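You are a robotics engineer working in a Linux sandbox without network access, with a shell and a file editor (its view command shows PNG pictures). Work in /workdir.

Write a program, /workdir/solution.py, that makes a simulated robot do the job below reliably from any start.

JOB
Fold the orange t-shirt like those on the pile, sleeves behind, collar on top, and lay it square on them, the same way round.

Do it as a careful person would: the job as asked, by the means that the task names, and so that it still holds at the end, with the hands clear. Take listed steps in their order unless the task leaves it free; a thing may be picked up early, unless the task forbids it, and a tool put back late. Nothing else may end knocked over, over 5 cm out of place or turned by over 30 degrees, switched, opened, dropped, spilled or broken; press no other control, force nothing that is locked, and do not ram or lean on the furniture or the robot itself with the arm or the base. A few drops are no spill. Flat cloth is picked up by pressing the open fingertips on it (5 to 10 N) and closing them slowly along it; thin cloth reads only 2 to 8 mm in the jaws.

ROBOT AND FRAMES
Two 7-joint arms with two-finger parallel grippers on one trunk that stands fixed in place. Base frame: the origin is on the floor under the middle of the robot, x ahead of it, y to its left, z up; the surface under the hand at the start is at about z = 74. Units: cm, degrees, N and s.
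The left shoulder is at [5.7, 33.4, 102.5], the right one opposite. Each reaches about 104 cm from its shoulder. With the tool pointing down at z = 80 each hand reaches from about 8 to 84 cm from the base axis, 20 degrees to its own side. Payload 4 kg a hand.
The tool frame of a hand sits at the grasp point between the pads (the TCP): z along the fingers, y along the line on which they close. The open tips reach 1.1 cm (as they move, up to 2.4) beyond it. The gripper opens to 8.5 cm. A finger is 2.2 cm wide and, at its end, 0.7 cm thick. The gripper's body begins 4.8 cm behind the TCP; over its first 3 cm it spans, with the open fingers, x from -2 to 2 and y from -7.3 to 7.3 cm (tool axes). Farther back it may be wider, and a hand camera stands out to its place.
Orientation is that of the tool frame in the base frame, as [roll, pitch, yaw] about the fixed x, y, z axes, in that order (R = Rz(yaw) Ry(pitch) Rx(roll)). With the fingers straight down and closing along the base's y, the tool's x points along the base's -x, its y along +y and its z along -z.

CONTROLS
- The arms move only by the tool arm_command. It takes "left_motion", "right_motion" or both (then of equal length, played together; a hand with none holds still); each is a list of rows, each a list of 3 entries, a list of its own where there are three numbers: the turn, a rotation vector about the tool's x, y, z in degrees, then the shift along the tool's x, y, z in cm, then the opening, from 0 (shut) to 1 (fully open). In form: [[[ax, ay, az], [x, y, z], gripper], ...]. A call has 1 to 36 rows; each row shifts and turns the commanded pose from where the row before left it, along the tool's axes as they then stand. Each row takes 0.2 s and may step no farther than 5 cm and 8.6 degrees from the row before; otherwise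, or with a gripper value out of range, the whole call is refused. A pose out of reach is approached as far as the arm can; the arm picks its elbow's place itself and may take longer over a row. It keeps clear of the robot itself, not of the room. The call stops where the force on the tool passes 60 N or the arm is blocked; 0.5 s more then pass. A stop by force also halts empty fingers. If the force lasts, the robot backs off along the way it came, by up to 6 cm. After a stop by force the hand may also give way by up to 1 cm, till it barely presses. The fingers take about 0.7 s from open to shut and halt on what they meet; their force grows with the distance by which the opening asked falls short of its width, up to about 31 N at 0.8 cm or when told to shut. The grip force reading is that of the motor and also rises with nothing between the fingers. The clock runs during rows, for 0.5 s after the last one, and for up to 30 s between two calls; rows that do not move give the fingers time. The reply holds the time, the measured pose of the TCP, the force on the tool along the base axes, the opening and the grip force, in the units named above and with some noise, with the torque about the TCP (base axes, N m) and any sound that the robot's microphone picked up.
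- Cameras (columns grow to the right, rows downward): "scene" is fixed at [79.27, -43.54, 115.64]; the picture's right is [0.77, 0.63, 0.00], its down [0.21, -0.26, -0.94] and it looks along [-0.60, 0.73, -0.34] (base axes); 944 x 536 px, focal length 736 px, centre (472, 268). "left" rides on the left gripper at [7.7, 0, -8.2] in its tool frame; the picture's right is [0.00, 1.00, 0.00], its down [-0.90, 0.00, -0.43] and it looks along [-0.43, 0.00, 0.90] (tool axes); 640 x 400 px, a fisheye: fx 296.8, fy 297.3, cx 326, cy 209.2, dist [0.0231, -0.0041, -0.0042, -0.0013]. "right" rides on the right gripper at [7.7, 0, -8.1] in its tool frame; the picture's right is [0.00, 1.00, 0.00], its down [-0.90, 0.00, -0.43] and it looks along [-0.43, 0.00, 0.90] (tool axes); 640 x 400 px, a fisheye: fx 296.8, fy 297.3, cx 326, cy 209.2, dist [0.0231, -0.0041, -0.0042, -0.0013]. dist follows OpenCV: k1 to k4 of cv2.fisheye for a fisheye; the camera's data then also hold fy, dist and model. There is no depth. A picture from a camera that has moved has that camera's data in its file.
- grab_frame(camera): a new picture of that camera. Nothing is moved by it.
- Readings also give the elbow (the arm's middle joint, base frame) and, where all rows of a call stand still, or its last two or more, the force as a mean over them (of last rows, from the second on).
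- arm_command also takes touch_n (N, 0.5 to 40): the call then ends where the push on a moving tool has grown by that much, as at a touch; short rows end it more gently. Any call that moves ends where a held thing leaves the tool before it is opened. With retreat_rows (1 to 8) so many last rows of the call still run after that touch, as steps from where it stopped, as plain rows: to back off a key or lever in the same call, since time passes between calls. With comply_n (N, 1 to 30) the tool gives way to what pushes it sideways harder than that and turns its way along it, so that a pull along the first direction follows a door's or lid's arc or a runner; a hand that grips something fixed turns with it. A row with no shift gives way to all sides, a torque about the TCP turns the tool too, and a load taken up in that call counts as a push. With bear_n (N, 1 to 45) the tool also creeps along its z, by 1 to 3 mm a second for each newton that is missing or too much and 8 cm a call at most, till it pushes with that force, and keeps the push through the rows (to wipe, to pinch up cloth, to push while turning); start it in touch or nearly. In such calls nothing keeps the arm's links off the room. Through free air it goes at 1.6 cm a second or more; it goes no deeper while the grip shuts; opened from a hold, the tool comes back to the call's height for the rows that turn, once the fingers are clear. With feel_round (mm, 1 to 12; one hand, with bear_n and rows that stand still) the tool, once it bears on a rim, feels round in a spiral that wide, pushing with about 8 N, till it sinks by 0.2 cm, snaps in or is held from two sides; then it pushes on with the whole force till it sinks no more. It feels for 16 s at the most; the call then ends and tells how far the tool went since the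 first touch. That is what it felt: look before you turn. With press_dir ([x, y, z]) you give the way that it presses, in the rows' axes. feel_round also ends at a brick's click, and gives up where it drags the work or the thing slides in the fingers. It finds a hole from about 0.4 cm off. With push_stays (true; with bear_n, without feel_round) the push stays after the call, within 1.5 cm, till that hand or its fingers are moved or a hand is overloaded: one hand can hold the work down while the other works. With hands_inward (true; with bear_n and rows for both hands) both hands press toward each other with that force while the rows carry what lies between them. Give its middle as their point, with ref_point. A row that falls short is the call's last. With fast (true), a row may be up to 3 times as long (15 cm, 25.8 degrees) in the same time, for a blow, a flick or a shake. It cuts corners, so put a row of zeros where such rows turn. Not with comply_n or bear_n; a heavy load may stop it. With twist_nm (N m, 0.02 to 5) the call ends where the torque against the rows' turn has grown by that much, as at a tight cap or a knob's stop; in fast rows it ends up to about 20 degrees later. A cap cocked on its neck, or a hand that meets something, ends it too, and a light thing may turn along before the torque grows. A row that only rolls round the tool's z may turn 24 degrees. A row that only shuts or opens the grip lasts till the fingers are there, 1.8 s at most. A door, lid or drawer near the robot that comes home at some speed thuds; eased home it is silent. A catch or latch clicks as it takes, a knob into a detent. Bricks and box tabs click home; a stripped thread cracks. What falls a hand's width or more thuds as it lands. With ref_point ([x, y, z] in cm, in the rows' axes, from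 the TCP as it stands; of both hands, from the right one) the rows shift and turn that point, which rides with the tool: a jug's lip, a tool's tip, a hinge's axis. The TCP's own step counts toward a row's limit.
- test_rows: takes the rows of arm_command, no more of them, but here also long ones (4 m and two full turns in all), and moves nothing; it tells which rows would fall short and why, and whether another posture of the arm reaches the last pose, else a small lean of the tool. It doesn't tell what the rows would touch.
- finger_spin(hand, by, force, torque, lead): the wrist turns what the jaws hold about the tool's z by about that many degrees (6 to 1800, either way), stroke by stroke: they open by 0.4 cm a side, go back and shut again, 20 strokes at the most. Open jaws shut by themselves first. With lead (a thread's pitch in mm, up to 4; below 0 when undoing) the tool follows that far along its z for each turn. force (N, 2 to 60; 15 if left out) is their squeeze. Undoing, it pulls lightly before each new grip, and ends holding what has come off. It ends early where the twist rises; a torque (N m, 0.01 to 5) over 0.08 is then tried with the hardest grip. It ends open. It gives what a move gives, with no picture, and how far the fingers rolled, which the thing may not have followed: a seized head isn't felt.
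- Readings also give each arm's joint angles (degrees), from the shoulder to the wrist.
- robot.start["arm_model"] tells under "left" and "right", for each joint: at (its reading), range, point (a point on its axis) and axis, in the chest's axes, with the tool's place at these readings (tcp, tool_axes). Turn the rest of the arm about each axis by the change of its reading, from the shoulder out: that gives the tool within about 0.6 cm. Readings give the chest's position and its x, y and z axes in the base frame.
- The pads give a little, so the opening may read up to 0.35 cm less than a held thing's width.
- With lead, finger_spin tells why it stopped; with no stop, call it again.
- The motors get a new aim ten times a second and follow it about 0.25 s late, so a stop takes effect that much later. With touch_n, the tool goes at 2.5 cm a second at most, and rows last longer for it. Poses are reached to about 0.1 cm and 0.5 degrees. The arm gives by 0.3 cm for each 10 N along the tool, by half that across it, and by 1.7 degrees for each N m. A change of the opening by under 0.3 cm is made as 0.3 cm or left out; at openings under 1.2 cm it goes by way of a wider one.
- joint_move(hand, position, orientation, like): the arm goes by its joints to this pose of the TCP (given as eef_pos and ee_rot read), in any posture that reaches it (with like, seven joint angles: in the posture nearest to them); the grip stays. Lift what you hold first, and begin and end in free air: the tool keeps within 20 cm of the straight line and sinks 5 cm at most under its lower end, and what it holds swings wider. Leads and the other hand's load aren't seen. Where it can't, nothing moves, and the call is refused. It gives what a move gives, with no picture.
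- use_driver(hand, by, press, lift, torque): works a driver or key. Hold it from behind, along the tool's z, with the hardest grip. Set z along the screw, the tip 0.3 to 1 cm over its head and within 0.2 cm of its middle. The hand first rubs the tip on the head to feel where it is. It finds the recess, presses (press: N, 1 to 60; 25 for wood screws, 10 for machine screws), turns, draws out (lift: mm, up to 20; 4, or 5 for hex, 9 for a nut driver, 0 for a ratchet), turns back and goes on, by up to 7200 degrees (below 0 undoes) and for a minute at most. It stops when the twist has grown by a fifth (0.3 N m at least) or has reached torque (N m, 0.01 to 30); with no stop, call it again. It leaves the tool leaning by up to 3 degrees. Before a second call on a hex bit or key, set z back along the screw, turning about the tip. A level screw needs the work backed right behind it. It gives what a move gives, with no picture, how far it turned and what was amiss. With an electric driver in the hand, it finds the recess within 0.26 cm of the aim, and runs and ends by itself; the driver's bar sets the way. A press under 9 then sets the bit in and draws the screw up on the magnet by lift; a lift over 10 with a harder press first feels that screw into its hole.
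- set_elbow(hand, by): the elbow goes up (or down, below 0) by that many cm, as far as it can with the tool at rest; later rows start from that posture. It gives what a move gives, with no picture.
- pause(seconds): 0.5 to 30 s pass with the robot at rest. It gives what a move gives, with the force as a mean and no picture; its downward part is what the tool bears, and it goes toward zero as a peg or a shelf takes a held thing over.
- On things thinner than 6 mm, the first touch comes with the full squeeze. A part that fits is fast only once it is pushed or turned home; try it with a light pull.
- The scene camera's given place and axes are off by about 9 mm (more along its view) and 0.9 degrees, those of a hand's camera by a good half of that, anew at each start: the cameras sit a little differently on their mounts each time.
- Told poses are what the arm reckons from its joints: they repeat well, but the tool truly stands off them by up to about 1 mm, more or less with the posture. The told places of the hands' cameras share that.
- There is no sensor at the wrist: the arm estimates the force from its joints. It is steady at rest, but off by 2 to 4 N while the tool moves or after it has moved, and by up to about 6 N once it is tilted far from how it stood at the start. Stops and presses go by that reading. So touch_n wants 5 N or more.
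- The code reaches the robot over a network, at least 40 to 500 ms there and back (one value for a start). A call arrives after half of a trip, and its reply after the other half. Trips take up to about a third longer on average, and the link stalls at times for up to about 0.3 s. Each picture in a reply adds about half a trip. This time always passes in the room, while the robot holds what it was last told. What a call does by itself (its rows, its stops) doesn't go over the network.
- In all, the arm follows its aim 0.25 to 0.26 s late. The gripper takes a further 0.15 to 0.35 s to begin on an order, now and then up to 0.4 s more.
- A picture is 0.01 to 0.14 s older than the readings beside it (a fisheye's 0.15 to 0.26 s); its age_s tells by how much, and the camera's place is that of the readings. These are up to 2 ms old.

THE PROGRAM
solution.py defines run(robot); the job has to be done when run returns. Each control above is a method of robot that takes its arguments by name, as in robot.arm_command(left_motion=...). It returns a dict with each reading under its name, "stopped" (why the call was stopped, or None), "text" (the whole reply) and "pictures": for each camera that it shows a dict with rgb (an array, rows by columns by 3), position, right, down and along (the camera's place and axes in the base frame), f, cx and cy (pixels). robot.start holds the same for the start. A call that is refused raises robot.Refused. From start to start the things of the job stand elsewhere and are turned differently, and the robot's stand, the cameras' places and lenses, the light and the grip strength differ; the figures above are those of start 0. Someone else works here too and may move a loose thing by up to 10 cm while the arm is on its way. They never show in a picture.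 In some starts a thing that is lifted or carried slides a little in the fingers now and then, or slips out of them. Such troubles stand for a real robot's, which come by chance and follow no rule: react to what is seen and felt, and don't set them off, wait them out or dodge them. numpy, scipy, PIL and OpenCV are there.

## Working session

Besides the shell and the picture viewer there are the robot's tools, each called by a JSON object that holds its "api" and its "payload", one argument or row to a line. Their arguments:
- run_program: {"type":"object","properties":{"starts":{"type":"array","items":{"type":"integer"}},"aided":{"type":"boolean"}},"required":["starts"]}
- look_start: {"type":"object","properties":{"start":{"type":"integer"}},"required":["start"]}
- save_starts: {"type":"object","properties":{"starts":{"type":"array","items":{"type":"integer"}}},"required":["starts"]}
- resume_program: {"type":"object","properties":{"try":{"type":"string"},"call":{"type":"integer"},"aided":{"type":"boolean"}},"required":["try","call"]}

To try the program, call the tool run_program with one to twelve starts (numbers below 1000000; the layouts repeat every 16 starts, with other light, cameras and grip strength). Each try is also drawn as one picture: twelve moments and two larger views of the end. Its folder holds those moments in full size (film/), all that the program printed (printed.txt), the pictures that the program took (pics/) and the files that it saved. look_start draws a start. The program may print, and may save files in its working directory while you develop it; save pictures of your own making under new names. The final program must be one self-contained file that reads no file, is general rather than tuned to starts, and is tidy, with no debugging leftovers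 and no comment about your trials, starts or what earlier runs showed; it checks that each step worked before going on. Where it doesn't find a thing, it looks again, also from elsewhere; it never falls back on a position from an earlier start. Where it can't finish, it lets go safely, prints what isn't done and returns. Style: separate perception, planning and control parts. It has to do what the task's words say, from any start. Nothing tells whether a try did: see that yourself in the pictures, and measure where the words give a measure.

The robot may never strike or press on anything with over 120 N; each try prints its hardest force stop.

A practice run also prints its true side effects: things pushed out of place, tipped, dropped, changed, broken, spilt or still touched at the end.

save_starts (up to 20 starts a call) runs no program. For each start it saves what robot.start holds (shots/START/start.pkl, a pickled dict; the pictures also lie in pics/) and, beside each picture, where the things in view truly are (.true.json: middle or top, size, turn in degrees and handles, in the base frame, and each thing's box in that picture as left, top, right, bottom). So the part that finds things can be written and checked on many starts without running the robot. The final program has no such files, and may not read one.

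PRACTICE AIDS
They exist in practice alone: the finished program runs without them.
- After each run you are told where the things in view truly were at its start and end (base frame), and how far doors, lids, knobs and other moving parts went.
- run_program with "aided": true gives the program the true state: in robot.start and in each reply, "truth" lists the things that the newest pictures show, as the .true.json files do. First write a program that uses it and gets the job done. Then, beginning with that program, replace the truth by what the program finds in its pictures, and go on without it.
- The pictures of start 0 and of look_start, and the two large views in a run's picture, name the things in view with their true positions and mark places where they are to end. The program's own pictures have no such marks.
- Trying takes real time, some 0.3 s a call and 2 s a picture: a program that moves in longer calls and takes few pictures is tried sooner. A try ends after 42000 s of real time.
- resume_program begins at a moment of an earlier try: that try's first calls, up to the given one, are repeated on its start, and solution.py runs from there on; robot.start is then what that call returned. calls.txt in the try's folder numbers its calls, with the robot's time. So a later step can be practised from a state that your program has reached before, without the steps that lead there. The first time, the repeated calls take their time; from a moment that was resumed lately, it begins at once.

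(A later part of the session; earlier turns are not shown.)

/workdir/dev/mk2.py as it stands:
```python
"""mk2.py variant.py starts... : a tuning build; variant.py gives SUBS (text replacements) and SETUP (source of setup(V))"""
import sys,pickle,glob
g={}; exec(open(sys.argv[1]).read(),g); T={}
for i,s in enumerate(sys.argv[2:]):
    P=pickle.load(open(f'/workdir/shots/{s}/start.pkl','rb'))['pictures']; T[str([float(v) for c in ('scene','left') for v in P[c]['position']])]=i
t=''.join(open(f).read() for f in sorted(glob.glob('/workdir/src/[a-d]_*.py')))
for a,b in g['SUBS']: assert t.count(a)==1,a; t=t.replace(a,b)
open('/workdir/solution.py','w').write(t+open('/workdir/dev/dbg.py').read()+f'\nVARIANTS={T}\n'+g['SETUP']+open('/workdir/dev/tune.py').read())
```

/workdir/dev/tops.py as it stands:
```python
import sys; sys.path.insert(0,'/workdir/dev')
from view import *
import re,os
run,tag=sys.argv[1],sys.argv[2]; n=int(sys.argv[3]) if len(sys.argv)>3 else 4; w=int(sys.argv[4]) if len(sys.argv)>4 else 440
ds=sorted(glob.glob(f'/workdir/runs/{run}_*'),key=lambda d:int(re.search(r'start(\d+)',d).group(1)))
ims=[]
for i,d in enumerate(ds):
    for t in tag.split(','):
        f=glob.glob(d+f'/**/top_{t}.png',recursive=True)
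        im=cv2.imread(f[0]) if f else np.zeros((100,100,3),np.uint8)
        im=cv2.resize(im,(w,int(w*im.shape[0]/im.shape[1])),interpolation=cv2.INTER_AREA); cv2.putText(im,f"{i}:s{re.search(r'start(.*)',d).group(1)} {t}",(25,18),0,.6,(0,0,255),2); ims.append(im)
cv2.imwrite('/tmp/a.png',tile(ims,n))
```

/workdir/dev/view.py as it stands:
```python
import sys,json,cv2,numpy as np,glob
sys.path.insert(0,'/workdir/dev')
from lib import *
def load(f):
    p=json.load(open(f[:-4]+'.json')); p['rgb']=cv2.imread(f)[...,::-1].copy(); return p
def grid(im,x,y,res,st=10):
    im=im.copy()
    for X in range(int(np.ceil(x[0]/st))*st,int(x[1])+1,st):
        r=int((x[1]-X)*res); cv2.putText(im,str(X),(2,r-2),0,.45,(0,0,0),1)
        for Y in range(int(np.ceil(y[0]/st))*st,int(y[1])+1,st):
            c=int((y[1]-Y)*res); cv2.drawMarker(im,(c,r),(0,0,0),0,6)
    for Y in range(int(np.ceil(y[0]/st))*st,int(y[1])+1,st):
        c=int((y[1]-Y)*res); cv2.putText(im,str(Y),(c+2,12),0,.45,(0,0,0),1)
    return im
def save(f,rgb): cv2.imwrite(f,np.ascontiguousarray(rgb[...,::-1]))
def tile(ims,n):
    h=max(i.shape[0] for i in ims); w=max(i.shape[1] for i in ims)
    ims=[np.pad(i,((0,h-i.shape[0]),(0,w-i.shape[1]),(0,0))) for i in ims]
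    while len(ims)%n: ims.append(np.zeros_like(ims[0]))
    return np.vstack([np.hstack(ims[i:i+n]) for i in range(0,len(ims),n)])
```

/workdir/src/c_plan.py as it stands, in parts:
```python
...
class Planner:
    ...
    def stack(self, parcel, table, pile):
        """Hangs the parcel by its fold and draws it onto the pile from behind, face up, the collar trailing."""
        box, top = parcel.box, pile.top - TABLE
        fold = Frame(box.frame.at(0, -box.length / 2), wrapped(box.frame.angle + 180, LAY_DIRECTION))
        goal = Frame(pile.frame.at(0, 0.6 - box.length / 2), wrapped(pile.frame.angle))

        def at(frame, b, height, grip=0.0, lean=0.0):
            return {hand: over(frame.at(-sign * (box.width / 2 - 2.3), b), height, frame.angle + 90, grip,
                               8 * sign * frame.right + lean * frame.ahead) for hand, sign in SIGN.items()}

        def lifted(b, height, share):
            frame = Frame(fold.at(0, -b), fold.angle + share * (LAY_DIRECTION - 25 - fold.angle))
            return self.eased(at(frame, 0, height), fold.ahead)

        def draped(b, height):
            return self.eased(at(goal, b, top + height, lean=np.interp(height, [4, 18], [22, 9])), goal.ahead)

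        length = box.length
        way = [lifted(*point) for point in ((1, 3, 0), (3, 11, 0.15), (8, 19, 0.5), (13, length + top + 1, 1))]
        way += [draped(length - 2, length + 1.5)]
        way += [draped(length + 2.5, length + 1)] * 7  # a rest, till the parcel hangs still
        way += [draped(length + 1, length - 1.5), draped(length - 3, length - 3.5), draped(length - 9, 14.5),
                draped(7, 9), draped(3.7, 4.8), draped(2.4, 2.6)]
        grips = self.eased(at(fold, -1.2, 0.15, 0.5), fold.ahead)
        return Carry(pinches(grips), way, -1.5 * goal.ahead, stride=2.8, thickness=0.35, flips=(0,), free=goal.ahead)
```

{"api": "resume_program", "payload": {
  "try": "027_start6",
  "call": 71,
  "aided": true
}}

```text
start 6: the program ran to its end; ended at 200 s after 3 calls; force stops 0; side effects: none; picture: runs/029_start6/film.png
truly, at the start (base frame, cm): orange t-shirt middle [35.7, -12.6, 74.9], its own corners (two of the hem, then the upper outer ends) [[38.5, -10.8, 74.8], [45.6, -2.5, 75.5], [45.4, -34.4, 74.1], [45.3, -5.2, 74.8]], the middle of its top edge [47.8, -8.7, 74.2], 46% lying open; h letter block middle [48.6, -48.0, 77.1], turned -99.0 degrees; o letter block middle [40.8, -48.0, 77.1], turned -109.0 degrees; e letter block middle [48.6, -55.5, 77.1], turned -95.0 degrees; r letter block middle [40.8, -55.5, 77.1], turned 83.0 degrees; w letter block middle [33.0, -48.0, 77.1], turned -88.0 degrees; p letter block middle [33.0, -55.5, 77.1], turned -75.0 degrees; e letter block middle [48.6, -63.0, 77.1], turned -83.0 degrees; r letter block middle [40.8, -63.0, 77.1], turned -82.0 degrees; stepped sign base middle [59.0, -63.0, 78.1], turned -90.0 degrees; e letter block middle [33.0, -63.0, 77.1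], turned 96.0 degrees; t letter block middle [48.6, -70.5, 77.1], turned -92.0 degrees; folded orange t-shirt middle [68.3, -21.0, 77.1], turned -74.0 degrees; folded orange t-shirt middle [69.2, -19.8, 75.0], turned -76.0 degrees; leaflet middle [80.9, -63.0, 87.3], turned -90.0 degrees
truly, at the end (base frame, cm): orange t-shirt middle [67.3, -20.8, 79.4], its own corners (two of the hem, then the upper outer ends) [[74.3, -13.3, 78.9], [78.1, -22.2, 78.8], [69.0, -15.5, 80.8], [72.0, -24.0, 79.3]], the middle of its top edge [78.3, -16.9, 78.3], 29% lying open; folded orange t-shirt middle [68.3, -21.0, 77.1], turned -74.0 degrees; folded orange t-shirt middle [69.2, -19.8, 75.0], turned -76.0 degrees; h letter block middle [48.6, -48.0, 77.1], turned -99.0 degrees; o letter block middle [40.8, -48.0, 77.1], turned -109.0 degrees; e letter block middle [48.6, -55.5, 77.1], turned -95.0 degrees; r letter block middle [40.8, -55.5, 77.1], turned 83.0 degrees; w letter block middle [33.0, -48.0, 77.1], turned -88.0 degrees; stepped sign base middle [59.0, -63.0, 78.1], turned -90.0 degrees; e letter block middle [48.6, -63.0, 77.1], turned -83.0 degrees; p letter block middle [33.0, -55.5, 77.1], turned -75.0 degrees; r letter block middle [40.8, -63.0, 77.1], turned -82.0 degrees; leaflet middle [80.9, -63.0, 87.3], turned -90.0 degrees; t letter block middle [48.6, -70.5, 77.1], turned -92.0 degrees; e letter block middle [33.0, -63.0, 77.1], turned 96.0 degrees
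held neck [-1.3, 10.7] corners [[-9.4, -8.9], [9.1, -8.9], [7.8, 10.9], [-10.1, 9.4]] own [[-5.9, 7.8], [3.8, 9.1], [-5.1, 2.0], [3.9, 2.7]] top 82.2
end neck [-1.2, 10.7] corners [[-9.1, -10.6], [9.3, -10.4], [7.9, 10.8], [-10.1, 9.5]] own [[-5.7, 7.9], [3.9, 9.1], [-5.1, 2.2], [3.9, 2.7]] top 81.5
```

```bash
cd /workdir && sed -i 's|pile.frame.at(0, 0.6 - box.length / 2)|pile.frame.at(0, -box.length / 2)|' src/c_plan.py && grep -n "goal = Frame" src/c_plan.py && cat src/[a-d]_*.py > solution.py && TURN=6 python3 dev/fake2.py 4 6 11 | grep -v q6 | cut -c1-200; printf "SUBS=[]\nSETUP='''\ndef setup(V): pass\n'''\n" > dev/y0.py; python3 dev/mk2.py dev/y0.py 0 2 3 4 6 7 10 11 12 13 14 15; cat dev/sum2.py
```

```text
174:        goal = Frame(pile.frame.at(0, -box.length / 2), wrapped(pile.frame.angle))
The shirt lies folded on the pile.
4 [ 49. -20.] 23 [0,0]t0 [0,0]t0 | 33 [17,-1]t3 [7,4]t-5 | 45 [8,1]t-0 [-8,-1]t0
The shirt lies folded on the pile.
6 [ 44. -20.] 23 [-1,2]t1 [0,0]t0 | 33 [11,0]t2 [1,2]t-2 | 45 [8,1]t-0 [-8,-1]t0
The shirt lies folded on the pile.
11 [ 52. -20.] 23 [0,0]t0 [0,0]t0 | 33 [21,-1]t4 [11,5]t-7 | 45 [8,1]t-0 [-8,-1]t0
import sys; sys.path.insert(0,'/workdir/dev')
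from feat import *
def one2(d):
    t=open(f'/workdir/runs/{d}/log.txt').read(); o=[re.search(r'^V (.*)',t,re.M).group(1),'s'+d.split('start')[1]]; r1=lambda *v:str(np.round(np.hstack(v),1).tolist())
    try:
        P=[p for p in photos(d) if not p.name.startswith('000')]; m=S.mount_errors(P[:6]); [p.remount(m[p.hand]) for p in P]; tb=S.find_table(P[:6]); pile=S.find_pile(P[:6],tb); g=lambda i:P[2*i:2*i+2]; n=len(P)//2
        s=S.find_strip(g(n-6),tb,pile); q=parcel(g(n-3),tb,pile); a=q['ang']-s.frame.angle+90
        r=re.search(r'RESULT neck (\[.*?\]) corners (\[.*?\]\]) own (\[.*\]\]) top (.*)',t); C=np.array(ast.literal_eval(r.group(2))); own=ast.literal_eval(r.group(3))
        o+=[f'n{n}','hem',r1(s.hem.angle-s.frame.angle-90),'near,far,foot',r1(a+q['near'],a+q['far'],a+q['foot']),'w',r1(q['w']),'N',r.group(1),'H',r1(own[0][0],own[1][0]),'sh',r1(sorted(C[C[:,1]>0,0])),'foot',r1(C[C[:,1]<0][np.argsort(C[C[:,1]<0,0]),1]),r.group(4)]
        import off; off.save(d,'c',g(n-3),75.2,S.find_shirt(S.TopView(g(n-3),75.2),tb,pile).centre,14,16,2); off.save(d,'d',P[-2:],79.5,pile.frame.origin,16,16,2.5,[pile.corners])
    except Exception as e: o.append(repr(e))
    return ' '.join(o).replace(', ',',')
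if __name__=='__main__':
    with Pool(6) as p: print('\n'.join(sorted(p.map(one2,[os.path.basename(d) for d in glob.glob(f'/workdir/runs/{sys.argv[1]}_*')]))))
```

{"api": "run_program", "payload": {
  "starts": [0,2,3,4,6,7,10,11,12,13,14,15],
  "aided": true
}}

```text
start 0: the program ran to its end; ended at 174 s after 76 calls; force stops 0; side effects: none; picture: runs/030_start0/film.png
truly, at the start (base frame, cm): orange t-shirt middle [39.6, 1.7, 74.9], its own corners (two of the hem, then the upper outer ends) [[42.4, 3.5, 74.8], [49.3, 11.9, 75.5], [49.6, -20.0, 74.1], [49.1, 9.2, 74.8]], the middle of its top edge [51.7, 5.7, 74.2], 46% lying open; o letter block middle [45.8, -33.0, 77.1], turned -109.0 degrees; w letter block middle [38.0, -33.0, 77.1], turned -88.0 degrees; h letter block middle [53.6, -33.0, 77.1], turned -99.0 degrees; r letter block middle [45.8, -40.5, 77.1], turned 83.0 degrees; p letter block middle [38.0, -40.5, 77.1], turned -75.0 degrees; e letter block middle [53.6, -40.5, 77.1], turned -95.0 degrees; folded orange t-shirt middle [70.8, -4.6, 77.1], turned -79.0 degrees; folded orange t-shirt middle [71.8, -3.4, 75.0], turned -81.0 degrees
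truly, at the end (base frame, cm): orange t-shirt middle [69.4, -4.8, 79.5], its own corners (two of the hem, then the upper outer ends) [[77.2, -0.1, 78.7], [78.1, -7.9, 78.9], [74.7, 0.1, 79.9], [73.1, -6.0, 78.7]], the middle of its top edge [81.1, -2.4, 78.3], 29% lying open; h letter block middle [53.6, -33.0, 77.1], turned -99.0 degrees; o letter block middle [45.8, -33.0, 77.1], turned -109.0 degrees; folded orange t-shirt middle [70.8, -4.6, 77.1], turned -79.0 degrees; folded orange t-shirt middle [71.8, -3.4, 75.0], turned -81.0 degrees; e letter block middle [53.6, -40.5, 77.1], turned -95.0 degrees; w letter block middle [38.0, -33.0, 77.1], turned -88.0 degrees; r letter block middle [45.8, -40.5, 77.1], turned 83.0 degrees; p letter block middle [38.0, -40.5, 77.1], turned -75.0 degrees; e letter block middle [53.6, -48.0, 77.1], turned -83.0 degrees; stepped sign base middle [64.0, -48.0, 78.1], turned -90.0 degrees; r letter block middle [45.8, -48.0, 77.1], turned -82.0 degrees; e letter block middle [38.0, -48.0, 77.1], turned 95.0 degrees
The shirt lies folded on the pile.

start 2: the program ran to its end; ended at 186 s after 76 calls; force stops 0; side effects: none; picture: runs/030_start2/film.png
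truly, at the start (base frame, cm): orange t-shirt middle [38.0, -4.5, 74.9], its own corners (two of the hem, then the upper outer ends) [[40.8, -2.9, 74.8], [48.5, 4.9, 75.6], [46.0, -27.0, 74.1], [48.1, 2.2, 74.8]], the middle of its top edge [50.4, -1.4, 74.2], 46% lying open; h letter block middle [53.6, -38.0, 77.1], turned -99.0 degrees; o letter block middle [45.8, -38.0, 77.1], turned -109.0 degrees; w letter block middle [38.0, -38.0, 77.1], turned -88.0 degrees; e letter block middle [53.6, -45.5, 77.1], turned -95.0 degrees; r letter block middle [45.8, -45.5, 77.1], turned 83.0 degrees; folded orange t-shirt middle [71.8, -11.9, 77.1], turned -71.0 degrees; p letter block middle [38.0, -45.5, 77.1], turned -75.0 degrees; folded orange t-shirt middle [72.6, -11.0, 75.0], turned -73.0 degrees; r letter block middle [45.8, -53.0, 77.1], turned -82.0 degrees; e letter block middle [53.6, -53.0, 77.1], turned -83.0 degrees; e letter block middle [38.0, -53.0, 77.1], turned 96.0 degrees; yellow bar towel middle [70.6, 50.1, 74.4], its own corners [[65.9, 68.7, 74.1], [73.0, 55.1, 74.3], [72.6, 42.0, 74.3], [65.7, 62.0, 74.2]], 44% lying open
truly, at the end (base frame, cm): orange t-shirt middle [70.2, -12.5, 79.4], its own corners (two of the hem, then the upper outer ends) [[77.0, -7.6, 78.7], [80.2, -15.5, 78.6], [74.0, -6.8, 80.1], [75.4, -14.5, 78.9]], the middle of its top edge [81.4, -8.2, 78.3], 29% lying open; h letter block middle [53.6, -38.0, 77.1], turned -99.0 degrees; o letter block middle [45.8, -38.0, 77.1], turned -109.0 degrees; folded orange t-shirt middle [71.8, -11.9, 77.1], turned -71.0 degrees; e letter block middle [53.6, -45.5, 77.1], turned -95.0 degrees; folded orange t-shirt middle [72.6, -11.0, 75.0], turned -73.0 degrees; w letter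 block middle [38.0, -38.0, 77.1], turned -88.0 degrees; r letter block middle [45.8, -45.5, 77.1], turned 83.0 degrees; p letter block middle [38.0, -45.5, 77.1], turned -75.0 degrees; e letter block middle [53.6, -53.0, 77.1], turned -83.0 degrees; stepped sign base middle [64.0, -53.0, 78.1], turned -90.0 degrees; r letter block middle [45.8, -53.0, 77.1], turned -82.0 degrees; e letter block middle [38.0, -53.0, 77.1], turned 96.0 degrees; t letter block middle [53.6, -60.5, 77.1], turned -92.0 degrees
The shirt lies folded on the pile.

start 3: the program ran to its end; ended at 160 s after 76 calls; force stops 0; side effects: none; picture: runs/030_start3/film.png
truly, at the start (base frame, cm): orange t-shirt middle [42.1, 5.6, 74.9], its own corners (two of the hem, then the upper outer ends) [[44.9, 7.2, 74.8], [52.7, 14.9, 75.6], [50.1, -16.9, 74.1], [52.2, 12.3, 74.8]], the middle of its top edge [54.5, 8.6, 74.2], 46% lying open; yellow bar towel middle [70.6, 50.0, 74.4], its own corners [[65.9, 68.7, 74.1], [73.0, 55.0, 74.3], [72.6, 41.9, 74.3], [65.7, 62.0, 74.2]], 44% lying open; o letter block middle [45.8, -38.0, 77.1], turned -109.0 degrees; w letter block middle [38.0, -38.0, 77.1], turned -88.0 degrees; h letter block middle [53.6, -38.0, 77.1], turned -99.0 degrees; p letter block middle [38.0, -45.5, 77.1], turned -75.0 degrees; r letter block middle [45.8, -45.5, 77.1], turned 83.0 degrees; e letter block middle [53.6, -45.5, 77.1], turned -95.0 degrees; folded orange t-shirt middle [71.8, -7.1, 77.1], turned -65.0 degrees
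truly, at the end (base frame, cm): orange t-shirt middle [70.6, -7.6, 79.5], its own corners (two of the hem, then the upper outer ends) [[77.0, -0.1, 78.7], [80.1, -8.6, 79.5], [74.0, -2.4, 80.9], [75.1, -7.4, 79.0]], the middle of its top edge [81.0, -2.5, 78.3], 29% lying open; h letter block middle [53.6, -38.0, 77.1], turned -99.0 degrees; folded orange t-shirt middle [71.8, -7.1, 77.1], turned -65.0 degrees; o letter block middle [45.8, -38.0, 77.1], turned -109.0 degrees; folded orange t-shirt middle [72.5, -6.5, 75.0], turned -67.0 degrees; e letter block middle [53.6, -45.5, 77.1], turned -95.0 degrees; w letter block middle [38.0, -38.0, 77.1], turned -88.0 degrees; r letter block middle [45.8, -45.5, 77.1], turned 83.0 degrees; p letter block middle [38.0, -45.5, 77.1], turned -75.0 degrees; e letter block middle [53.6, -53.0, 77.1], turned -83.0 degrees; stepped sign base middle [64.0, -53.0, 78.1], turned -90.0 degrees; r letter block middle [45.8, -53.0, 77.1], turned -82.0 degrees
The shirt lies folded on the pile.

start 4: the program ran to its end; ended at 184 s after 76 calls; force stops 0; side effects: none; picture: runs/030_start4/film.png
truly, at the start (base frame, cm): orange t-shirt middle [39.0, -11.9, 74.9], its own corners (two of the hem, then the upper outer ends) [[41.7, -10.1, 74.8], [48.9, -1.9, 75.5], [48.4, -33.8, 74.1], [48.6, -4.6, 74.8]], the middle of its top edge [51.1, -8.1, 74.2], 46% lying open; o letter block middle [45.8, -48.0, 77.1], turned -109.0 degrees; h letter block middle [53.6, -48.0, 77.1], turned -99.0 degrees; w letter block middle [38.0, -48.0, 77.1], turned -88.0 degrees; folded orange t-shirt middle [74.1, -11.5, 77.1], turned -95.0 degrees; folded orange t-shirt middle [75.1, -11.6, 75.0], turned -98.0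 degrees; r letter block middle [45.8, -55.5, 77.1], turned 83.0 degrees; e letter block middle [53.6, -55.5, 77.1], turned -95.0 degrees; p letter block middle [38.0, -55.5, 77.1], turned -75.0 degrees; yellow bar towel middle [70.6, 40.1, 74.4], its own corners [[65.9, 58.7, 74.1], [73.0, 45.1, 74.3], [72.6, 32.0, 74.3], [65.7, 52.0, 74.2]], 44% lying open; r letter block middle [45.8, -63.0, 77.1], turned -82.0 degrees
truly, at the end (base frame, cm): orange t-shirt middle [73.2, -11.1, 79.6], its own corners (two of the hem, then the upper outer ends) [[80.7, -8.1, 78.7], [81.6, -16.1, 78.8], [79.8, -7.8, 80.1], [76.3, -15.7, 80.0]], the middle of its top edge [85.2, -12.1, 78.3], 29% lying open; folded orange t-shirt middle [74.1, -11.5, 77.1], turned -95.0 degrees; folded orange t-shirt middle [75.1, -11.6, 75.0], turned -98.0 degrees; h letter block middle [53.6, -48.0, 77.1], turned -99.0 degrees; o letter block middle [45.8, -48.0, 77.1], turned -109.0 degrees; e letter block middle [53.6, -55.5, 77.1], turned -95.0 degrees; w letter block middle [38.0, -48.0, 77.1], turned -88.0 degrees; r letter block middle [45.8, -55.5, 77.1], turned 83.0 degrees
The shirt lies folded on the pile.

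start 6: the program ran to its end; ended at 200 s after 76 calls; force stops 0; side effects: none; picture: runs/030_start6/film.png
truly, at the start (base frame, cm): orange t-shirt middle [35.7, -12.6, 74.9], its own corners (two of the hem, then the upper outer ends) [[38.5, -10.8, 74.8], [45.6, -2.5, 75.5], [45.4, -34.4, 74.1], [45.3, -5.2, 74.8]], the middle of its top edge [47.8, -8.7, 74.2], 46% lying open; h letter block middle [48.6, -48.0, 77.1], turned -99.0 degrees; o letter block middle [40.8, -48.0, 77.1], turned -109.0 degrees; e letter block middle [48.6, -55.5, 77.1], turned -95.0 degrees; r letter block middle [40.8, -55.5, 77.1], turned 83.0 degrees; w letter block middle [33.0, -48.0, 77.1], turned -88.0 degrees; p letter block middle [33.0, -55.5, 77.1], turned -75.0 degrees; e letter block middle [48.6, -63.0, 77.1], turned -83.0 degrees; r letter block middle [40.8, -63.0, 77.1], turned -82.0 degrees; stepped sign base middle [59.0, -63.0, 78.1], turned -90.0 degrees; e letter block middle [33.0, -63.0, 77.1], turned 96.0 degrees; t letter block middle [48.6, -70.5, 77.1], turned -92.0 degrees; folded orange t-shirt middle [68.3, -21.0, 77.1], turned -74.0 degrees; folded orange t-shirt middle [69.2, -19.8, 75.0], turned -76.0 degrees; leaflet middle [80.9, -63.0, 87.3], turned -90.0 degrees
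truly, at the end (base frame, cm): orange t-shirt middle [66.5, -21.4, 79.6], its own corners (two of the hem, then the upper outer ends) [[72.9, -15.2, 78.6], [75.2, -25.1, 78.6], [69.9, -16.2, 81.0], [70.8, -22.8, 79.2]], the middle of its top edge [78.5, -18.3, 78.3], 30% lying open; h letter block middle [48.6, -48.0, 77.1], turned -99.0 degrees; o letter block middle [40.8, -48.0, 77.1], turned -109.0 degrees; folded orange t-shirt middle [68.3, -21.0, 77.1], turned -74.0 degrees; e letter block middle [48.6, -55.5, 77.1], turned -95.0 degrees; folded orange t-shirt middle [69.2, -19.8, 75.0], turned -76.0 degrees; w letter block middle [33.0, -48.0, 77.1], turned -88.0 degrees; r letter block middle [40.8, -55.5, 77.1], turned 83.0 degrees; e letter block middle [48.6, -63.0, 77.1], turned -83.0 degrees; p letter block middle [33.0, -55.5, 77.1], turned -75.0 degrees; stepped sign base middle [59.0, -63.0, 78.1], turned -90.0 degrees; r letter block middle [40.8, -63.0, 77.1], turned -82.0 degrees; e letter block middle [33.0, -63.0, 77.1], turned 96.0 degrees; leaflet middle [80.9, -63.0, 87.3], turned -90.0 degrees
The shirt lies folded on the pile.

start 7: the program ran to its end; ended at 195 s after 76 calls; force stops 0; side effects: none; picture: runs/030_start7/film.png
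truly, at the start (base frame, cm): orange t-shirt middle [36.0, -6.8, 74.9], its own corners (two of the hem, then the upper outer ends) [[39.0, -5.4, 74.8], [47.0, 2.0, 75.5], [43.0, -29.7, 74.1], [46.4, -0.6, 74.8]], the middle of its top edge [48.5, -4.4, 74.2], 46% lying open; h letter block middle [48.6, -43.0, 77.1], turned -99.0 degrees; o letter block middle [40.8, -43.0, 77.1], turned -109.0 degrees; w letter block middle [33.0, -43.0, 77.1], turned -88.0 degrees; e letter block middle [48.6, -50.5, 77.1], turned -95.0 degrees; r letter block middle [40.8, -50.5, 77.1], turned 83.0 degrees; folded orange t-shirt middle [68.6, -14.3, 77.1], turned -93.0 degrees; p letter block middle [33.0, -50.5, 77.1], turned -75.0 degrees; folded orange t-shirt middle [69.6, -14.3, 75.0], turned -96.0 degrees; e letter block middle [48.6, -58.0, 77.1], turned -83.0 degrees; r letter block middle [40.8, -58.0, 77.1], turned -82.0 degrees; stepped sign base middle [59.0, -58.0, 78.1], turned -90.0 degrees; e letter block middle [33.0, -58.0, 77.1], turned 96.0 degrees; yellow bar towel middle [65.6, 45.1, 74.4], its own corners [[60.9, 63.7, 74.1], [68.0, 50.1, 74.3], [67.6, 37.0, 74.3], [60.7, 57.0, 74.2]], 44% lying open
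truly, at the end (base frame, cm): orange t-shirt middle [67.5, -13.8, 79.4], its own corners (two of the hem, then the upper outer ends) [[76.7, -10.3, 78.6], [77.1, -18.5, 78.8], [71.1, -8.8, 80.2], [71.0, -17.4, 79.8]], the middle of its top edge [79.2, -15.2, 78.3], 28% lying open; h letter block middle [48.6, -43.0, 77.1], turned -99.0 degrees; folded orange t-shirt middle [68.6, -14.3, 77.1], turned -93.0 degrees; o letter block middle [40.8, -43.0, 77.1], turned -109.0 degrees; folded orange t-shirt middle [69.6, -14.3, 75.0], turned -96.0 degrees; e letter block middle [48.6, -50.5, 77.1], turned -95.0 degrees; w letter block middle [33.0, -43.0, 77.1], turned -88.0 degrees; r letter block middle [40.8, -50.5, 77.1], turned 83.0 degrees; p letter block middle [33.0, -50.5, 77.1], turned -75.0 degrees; stepped sign base middle [59.0, -58.0, 78.1], turned -90.0 degrees; e letter block middle [48.6, -58.0, 77.1], turned -83.0 degrees; r letter block middle [40.8, -58.0, 77.1], turned -82.0 degrees
The shirt lies folded on the pile.

start 10: the program ran to its end; ended at 190 s after 76 calls; force stops 0; side effects: none; picture: runs/030_start10/film.png
truly, at the start (base frame, cm): orange t-shirt middle [38.0, 7.5, 74.9], its own corners (two of the hem, then the upper outer ends) [[40.8, 9.1, 74.8], [48.2, 17.2, 75.5], [46.8, -14.7, 74.1], [47.9, 14.5, 74.8]], the middle of its top edge [50.3, 10.9, 74.2], 46% lying open; h letter block middle [53.6, -28.0, 77.1], turned -99.0 degrees; o letter block middle [45.8, -28.0, 77.1], turned -109.0 degrees; w letter block middle [38.0, -28.0, 77.1], turned -88.0 degrees; e letter block middle [53.6, -35.5, 77.1], turned -95.0 degrees; folded orange t-shirt middle [74.1, 6.1, 77.1], turned -104.0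 degrees; r letter block middle [45.8, -35.5, 77.1], turned 83.0 degrees; folded orange t-shirt middle [75.1, 6.1, 75.0], turned -106.0 degrees; p letter block middle [38.0, -35.5, 77.1], turned -75.0 degrees; yellow bar towel middle [70.6, 60.0, 74.4], its own corners [[65.9, 78.7, 74.1], [73.0, 65.0, 74.3], [72.6, 51.9, 74.3], [65.7, 72.0, 74.2]], 44% lying open; e letter block middle [53.6, -43.0, 77.1], turned -83.0 degrees; r letter block middle [45.8, -43.0, 77.1], turned -82.0 degrees; stepped sign base middle [64.0, -43.0, 78.1], turned -90.0 degrees; e letter block middle [38.0, -43.0, 77.1], turned 95.0 degrees
truly, at the end (base frame, cm): orange t-shirt middle [72.1, 6.6, 79.5], its own corners (two of the hem, then the upper outer ends) [[81.9, 9.5, 78.8], [80.5, 0.8, 79.7], [77.2, 10.2, 80.6], [74.7, 0.9, 79.5]], the middle of its top edge [82.8, 3.7, 78.4], 28% lying open; folded orange t-shirt middle [74.1, 6.1, 77.1], turned -104.0 degrees; h letter block middle [53.6, -28.0, 77.1], turned -99.0 degrees; folded orange t-shirt middle [75.1, 6.1, 75.0], turned -106.0 degrees; o letter block middle [45.8, -28.0, 77.1], turned -109.0 degrees; e letter block middle [53.6, -35.5, 77.1], turned -95.0 degrees; w letter block middle [38.0, -28.0, 77.1], turned -88.0 degrees; r letter block middle [45.8, -35.5, 77.1], turned 83.0 degrees; p letter block middle [38.0, -35.5, 77.1], turned -75.0 degrees
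The shirt lies folded on the pile.

start 11: the program ran to its end; ended at 160 s after 76 calls; force stops 0; side effects: none; picture: runs/030_start11/film.png
truly, at the start (base frame, cm): orange t-shirt middle [43.4, -9.7, 74.9], its own corners (two of the hem, then the upper outer ends) [[46.3, -8.2, 74.8], [54.1, -0.6, 75.5], [51.0, -32.4, 74.1], [53.6, -3.3, 74.8]], the middle of its top edge [55.8, -7.0, 74.2], 46% lying open; w letter block middle [43.0, -48.0, 77.1], turned -88.0 degrees; o letter block middle [50.8, -48.0, 77.1], turned -109.0 degrees; h letter block middle [58.6, -48.0, 77.1], turned -99.0 degrees; p letter block middle [43.0, -55.5, 77.1], turned -75.0 degrees; folded orange t-shirt middle [76.0, -12.4, 77.1], turned -81.0 degrees; r letter block middle [50.8, -55.5, 77.1], turned 83.0 degrees; folded orange t-shirt middle [77.1, -11.3, 75.0], turned -83.0 degrees; e letter block middle [58.6, -55.5, 77.1], turned -95.0 degrees
truly, at the end (base frame, cm): orange t-shirt middle [74.6, -12.6, 79.5], its own corners (two of the hem, then the upper outer ends) [[82.3, -8.1, 78.6], [83.8, -17.4, 78.6], [80.1, -8.0, 80.8], [78.7, -14.9, 78.8]], the middle of its top edge [86.2, -10.8, 78.3], 28% lying open; folded orange t-shirt middle [76.0, -12.4, 77.1], turned -81.0 degrees; folded orange t-shirt middle [77.1, -11.3, 75.0], turned -83.0 degrees; h letter block middle [58.6, -48.0, 77.1], turned -99.0 degrees; o letter block middle [50.8, -48.0, 77.1], turned -109.0 degrees; w letter block middle [43.0, -48.0, 77.1], turned -88.0 degrees; e letter block middle [58.6, -55.5, 77.1], turned -95.0 degrees; r letter block middle [50.8, -55.5, 77.1], turned 83.0 degrees; p letter block middle [43.0, -55.5, 77.1], turned -75.0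 degrees
The shirt lies folded on the pile.

start 12: the program ran to its end; ended at 182 s after 76 calls; force stops 0; side effects: none; picture: runs/030_start12/film.png
truly, at the start (base frame, cm): orange t-shirt middle [33.4, 13.5, 74.9], its own corners (two of the hem, then the upper outer ends) [[36.2, 15.1, 74.8], [43.8, 23.0, 75.5], [41.8, -8.9, 74.1], [43.4, 20.3, 74.8]], the middle of its top edge [45.7, 16.7, 74.2], 46% lying open; o letter block middle [40.8, -28.0, 77.1], turned -109.0 degrees; w letter block middle [33.0, -28.0, 77.1], turned -88.0 degrees; h letter block middle [48.6, -28.0, 77.1], turned -99.0 degrees; folded orange t-shirt middle [68.6, -2.1, 77.1], turned -88.0 degrees; folded orange t-shirt middle [69.6, -1.6, 75.0], turned -90.0 degrees; p letter block middle [33.0, -35.5, 77.1], turned -75.0 degrees; r letter block middle [40.8, -35.5, 77.1], turned 83.0 degrees; e letter block middle [48.6, -35.5, 77.1], turned -95.0 degrees; yellow bar towel middle [65.6, 60.1, 74.4], its own corners [[60.9, 78.7, 74.1], [68.0, 65.1, 74.3], [67.6, 52.0, 74.3], [60.7, 72.0, 74.2]], 44% lying open
truly, at the end (base frame, cm): orange t-shirt middle [67.0, -2.1, 79.4], its own corners (two of the hem, then the upper outer ends) [[75.2, 2.5, 78.8], [75.6, -8.1, 79.2], [71.5, 1.9, 81.0], [70.0, -6.1, 79.0]], the middle of its top edge [78.9, -1.4, 78.3], 29% lying open; h letter block middle [48.6, -28.0, 77.1], turned -99.0 degrees; o letter block middle [40.8, -28.0, 77.1], turned -109.0 degrees; e letter block middle [48.6, -35.5, 77.1], turned -95.0 degrees; folded orange t-shirt middle [69.6, -1.6, 75.0], turned -90.0 degrees; r letter block middle [40.8, -35.5, 77.1], turned 83.0 degrees; w letter block middle [33.0, -28.0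, 77.1], turned -88.0 degrees; stepped sign base middle [59.0, -43.0, 78.1], turned -90.0 degrees; e letter block middle [48.6, -43.0, 77.1], turned -83.0 degrees; p letter block middle [33.0, -35.5, 77.1], turned -75.0 degrees; r letter block middle [40.8, -43.0, 77.1], turned -82.0 degrees; leaflet middle [80.9, -43.0, 87.3], turned -90.0 degrees; e letter block middle [33.0, -43.0, 77.1], turned 96.0 degrees; t letter block middle [48.6, -50.5, 77.1], turned -92.0 degrees
The shirt lies folded on the pile.

start 13: the program ran to its end; ended at 156 s after 76 calls; force stops 0; side effects: none; picture: runs/030_start13/film.png
truly, at the start (base frame, cm): orange t-shirt middle [45.3, -2.8, 74.9], its own corners (two of the hem, then the upper outer ends) [[48.2, -1.4, 74.8], [56.3, 5.9, 75.6], [52.0, -25.7, 74.1], [55.7, 3.3, 74.8]], the middle of its top edge [57.8, -0.5, 74.2], 46% lying open; w letter block middle [43.0, -38.0, 77.1], turned -88.0 degrees; o letter block middle [50.8, -38.0, 77.1], turned -109.0 degrees; h letter block middle [58.6, -38.0, 77.1], turned -99.0 degrees; p letter block middle [43.0, -45.5, 77.1], turned -75.0 degrees; r letter block middle [50.8, -45.5, 77.1], turned 83.0 degrees; e letter block middle [58.6, -45.5, 77.1], turned -95.0 degrees
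truly, at the end (base frame, cm): orange t-shirt middle [75.5, -12.0, 79.5], its own corners (two of the hem, then the upper outer ends) [[82.9, -6.2, 79.3], [87.3, -13.2, 79.3], [77.4, -6.9, 81.1], [76.7, -10.9, 79.9]], the middle of its top edge [85.3, -6.9, 78.5], 28% lying open; h letter block middle [58.6, -38.0, 77.1], turned -99.0 degrees; o letter block middle [50.8, -38.0, 77.1], turned -109.0 degrees; folded orange t-shirt middle [76.4, -12.3, 77.1], turned -67.0 degrees; e letter block middle [58.6, -45.5, 77.1], turned -95.0 degrees; folded orange t-shirt middle [77.2, -11.6, 75.0], turned -70.0 degrees; w letter block middle [43.0, -38.0, 77.1], turned -88.0 degrees; r letter block middle [50.8, -45.5, 77.1], turned 83.0 degrees; p letter block middle [43.0, -45.5, 77.1], turned -75.0 degrees; e letter block middle [58.6, -53.0, 77.1], turned -83.0 degrees; stepped sign base middle [69.0, -53.0, 78.1], turned -90.0 degrees; r letter block middle [50.8, -53.0, 77.1], turned -82.0 degrees; e letter block middle [43.0, -53.0, 77.1], turned 95.0 degrees; t letter block middle [58.6, -60.5, 77.1], turned -92.0 degrees
The shirt lies folded on the pile.

start 14: the program ran to its end; ended at 180 s after 76 calls; force stops 0; side effects: none; picture: runs/030_start14/film.png
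truly, at the start (base frame, cm): orange t-shirt middle [39.2, 2.9, 74.9], its own corners (two of the hem, then the upper outer ends) [[42.0, 4.6, 74.8], [49.2, 12.9, 75.6], [48.5, -19.1, 74.1], [48.9, 10.2, 74.8]], the middle of its top edge [51.4, 6.6, 74.2], 46% lying open; h letter block middle [53.6, -38.0, 77.1], turned -99.0 degrees; o letter block middle [45.8, -38.0, 77.1], turned -109.0 degrees; w letter block middle [38.0, -38.0, 77.1], turned -88.0 degrees; folded orange t-shirt middle [72.4, -7.5, 77.1], turned -114.0 degrees; e letter block middle [53.6, -45.5, 77.1], turned -95.0 degrees; r letter block middle [45.8, -45.5, 77.1], turned 83.0 degrees; folded orange t-shirt middle [73.3, -7.0, 75.0], turned -117.0 degrees; p letter block middle [38.0, -45.5, 77.1], turned -75.0 degrees; e letter block middle [53.6, -53.0, 77.1], turned -83.0 degrees; r letter block middle [45.8, -53.0, 77.1], turned -82.0 degrees
truly, at the end (base frame, cm): orange t-shirt middle [71.2, -6.7, 79.4], its own corners (two of the hem, then the upper outer ends) [[81.5, -6.7, 79.1], [77.4, -15.7, 78.9], [76.3, -3.8, 80.4], [73.3, -12.5, 79.6]], the middle of its top edge [81.7, -11.6, 78.3], 29% lying open; h letter block middle [53.6, -38.0, 77.1], turned -99.0 degrees; folded orange t-shirt middle [72.4, -7.5, 77.1], turned -114.0 degrees; o letter block middle [45.8, -38.0, 77.1], turned -109.0 degrees; e letter block middle [53.6, -45.5, 77.1], turned -95.0 degrees; w letter block middle [38.0, -38.0, 77.1], turned -88.0 degrees; r letter block middle [45.8, -45.5, 77.1], turned 83.0 degrees; p letter block middle [38.0, -45.5, 77.1], turned -75.0 degrees; e letter block middle [53.6, -53.0, 77.1], turned -83.0 degrees; stepped sign base middle [64.0, -53.0, 78.1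], turned -90.0 degrees; r letter block middle [45.8, -53.0, 77.1], turned -82.0 degrees
The shirt lies folded on the pile.

start 15: the program ran to its end; ended at 162 s after 76 calls; force stops 0; side effects: none; picture: runs/030_start15/film.png
truly, at the start (base frame, cm): orange t-shirt middle [39.9, 5.6, 74.9], its own corners (two of the hem, then the upper outer ends) [[42.8, 7.1, 74.8], [50.6, 14.7, 75.5], [47.5, -17.1, 74.1], [50.1, 12.0, 74.8]], the middle of its top edge [52.3, 8.3, 74.2], 46% lying open; o letter block middle [45.8, -33.0, 77.1], turned -109.0 degrees; w letter block middle [38.0, -33.0, 77.1], turned -88.0 degrees; h letter block middle [53.6, -33.0, 77.1], turned -99.0 degrees; r letter block middle [45.8, -40.5, 77.1], turned 83.0 degrees; p letter block middle [38.0, -40.5, 77.1], turned -75.0 degrees; e letter block middle [53.6, -40.5, 77.1], turned -95.0 degrees; folded orange t-shirt middle [74.6, -7.6, 77.1], turned -96.0 degrees; r letter block middle [45.8, -48.0, 77.1], turned -82.0 degrees; e letter block middle [38.0, -48.0, 77.1], turned 96.0 degrees; folded orange t-shirt middle [75.6, -7.9, 75.0], turned -99.0 degrees; yellow bar towel middle [70.6, 55.1, 74.4], its own corners [[65.9, 73.7, 74.1], [73.0, 60.1, 74.3], [72.6, 47.0, 74.3], [65.7, 67.0, 74.2]], 44% lying open; e letter block middle [53.6, -48.0, 77.1], turned -83.0 degrees
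truly, at the end (base frame, cm): orange t-shirt middle [73.1, -7.5, 79.5], its own corners (two of the hem, then the upper outer ends) [[81.6, -3.4, 78.9], [81.9, -13.4, 79.2], [78.3, -4.8, 81.1], [77.2, -11.2, 79.7]], the middle of its top edge [84.4, -8.7, 78.3], 28% lying open; h letter block middle [53.6, -33.0, 77.1], turned -99.0 degrees; o letter block middle [45.8, -33.0, 77.1], turned -109.0 degrees; folded orange t-shirt middle [74.6, -7.6, 77.1], turned -96.0 degrees; e letter block middle [53.6, -40.5, 77.1], turned -95.0 degrees; folded orange t-shirt middle [75.6, -7.9, 75.0], turned -99.0 degrees; r letter block middle [45.8, -40.5, 77.1], turned 83.0 degrees; w letter block middle [38.0, -33.0, 77.1], turned -88.0 degrees; stepped sign base middle [64.0, -48.0, 78.1], turned -90.0 degrees; e letter block middle [53.6, -48.0, 77.1], turned -83.0 degrees; p letter block middle [38.0, -40.5, 77.1], turned -75.0 degrees; r letter block middle [45.8, -48.0, 77.1], turned -82.0 degrees; leaflet middle [85.9, -48.0, 87.3], turned -90.0 degrees; e letter block middle [38.0, -48.0, 77.1], turned 96.0 degrees; t letter block middle [53.6, -55.5, 77.1], turned -92.0 degrees
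The shirt lies folded on the pile.
```

```bash
cd /workdir && cat src/[a-d]_*.py > solution.py; for d in $(ls -d runs/030_* | sort -V); do echo ${d#*start} $(grep -E "RESULT" $d/log.txt | sed 's/RESULT//; s/, /,/g; s/own.*top/top/'); done; python3 dev/off.py 030; python3 dev/tops.py 030 d 4 400
```

```text
0 neck [-0.2,10.5] corners [[-8.5,-11.4],[7.8,-11.0],[9.9,9.3],[-9.4,10.1]] top 81.4
2 neck [-0.4,10.3] corners [[-8.2,-11.6],[8.0,-11.1],[9.6,9.4],[-9.6,9.3]] top 81.8
3 neck [-0.3,10.3] corners [[-8.6,-11.1],[8.8,-10.9],[9.7,9.2],[-9.4,9.8]] top 81.5
4 neck [-0.4,11.1] corners [[7.7,-10.9],[9.4,10.3],[-9.3,10.2],[-8.6,-11.1]] top 81.6
6 neck [0.2,10.5] corners [[-8.1,-11.3],[8.9,-10.9],[9.4,9.8],[-8.7,10.3]] top 82.0
7 neck [0.3,10.6] corners [[8.3,-9.8],[9.2,9.5],[-9.4,10.0],[-8.5,-10.8]] top 81.7
10 neck [0.2,9.0] corners [[8.5,-11.6],[9.3,8.8],[-8.7,8.3],[-8.1,-12.1]] top 81.4
11 neck [0.0,10.3] corners [[-9.0,-10.5],[8.0,-11.1],[10.0,8.7],[-9.0,10.1]] top 81.6
12 neck [-0.3,10.3] corners [[-9.2,-11.0],[9.3,-11.1],[9.7,9.3],[-9.4,9.5]] top 81.4
13 neck [-1.5,10.3] corners [[-8.6,-10.9],[9.0,-9.9],[8.5,10.1],[-10.1,9.5]] top 81.7
14 neck [-0.0,10.2] corners [[8.6,-11.0],[9.1,9.4],[-9.1,9.7],[-8.6,-11.1]] top 81.3
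15 neck [0.1,9.9] corners [[9.0,-10.6],[9.3,9.4],[-8.9,9.7],[-8.9,-10.4]] top 81.8
0 n12 L [42.1,42.2] S [-8.9,9.2,-7.6,9.2] P [0.9,17.7,21.9] F [0.3,-0.5,-2.0,0.3,0.2,3.1] miss [1.0] ok
2 n12 L [42.6,42.6] S [-8.8,9.1,-8.1,9.1] P [2.1,17.8,21.7] F [0.1,-0.7,-1.0,0.5,0.4,3.1] miss [1.1] ok
3 n12 L [42.6,42.7] S [-8.7,9.4,-7.5,9.4] P [2.7,17.8,21.9] F [0.3,-0.5,-0.4,0.5,-0.1,3.0] miss [0.6] ok
4 n12 L [42.0,42.4] S [-9.2,8.3,-8.9,8.3] P [4.0,18.1,22.2] F [0.1,-0.2,1.4,0.2,0.1,3.2] miss [0.5] ok
6 n12 L [42.6,42.6] S [-9.8,9.1,-7.9,9.1] P [-0.9,18.2,22.2] F [-0.0,-0.7,-1.7,1.2,0.7,3.1] miss [1.4] ok
7 n12 L [42.4,42.4] S [-9.3,8.7,-8.6,8.7] P [1.0,17.9,21.5] F [-0.1,-0.3,0.1,0.6,-0.0,2.9] miss [0.4] ok
10 n12 L [42.1,42.3] S [-9.8,8.8,-8.2,8.8] P [3.0,18.8,21.5] F [0.4,-1.4,1.1,0.3,-0.4,3.0] miss [1.8] ok
11 n12 L [42.9,42.8] S [-9.4,8.6,-8.1,8.6] P [4.1,17.7,22.2] F [0.2,-0.6,-1.2,0.3,0.2,2.9] miss [0.9] ok
12 n12 L [42.2,42.4] S [-9.3,9.3,-8.2,9.3] P [3.8,18.5,21.8] F [0.1,-0.6,-0.7,1.4,0.7,2.6] miss [1.1] ok
13 n12 L [42.5,42.5] S [-9.2,9.6,-7.4,9.6] P [3.7,18.5,21.2] F [-0.2,-0.1,2.1,0.7,-0.4,3.2] miss [0.9] ok
14 n12 L [42.0,42.3] S [-8.9,9.0,-8.1,9.0] P [4.3,18.0,21.5] F [0.1,-0.5,1.3,0.9,-0.0,2.7] miss [0.7] ok
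15 n12 L [42.6,42.7] S [-9.2,9.3,-7.8,9.3] P [3.8,18.1,21.8] F [0.2,-0.7,-0.2,1.4,0.1,2.7] miss [1.0] ok
```

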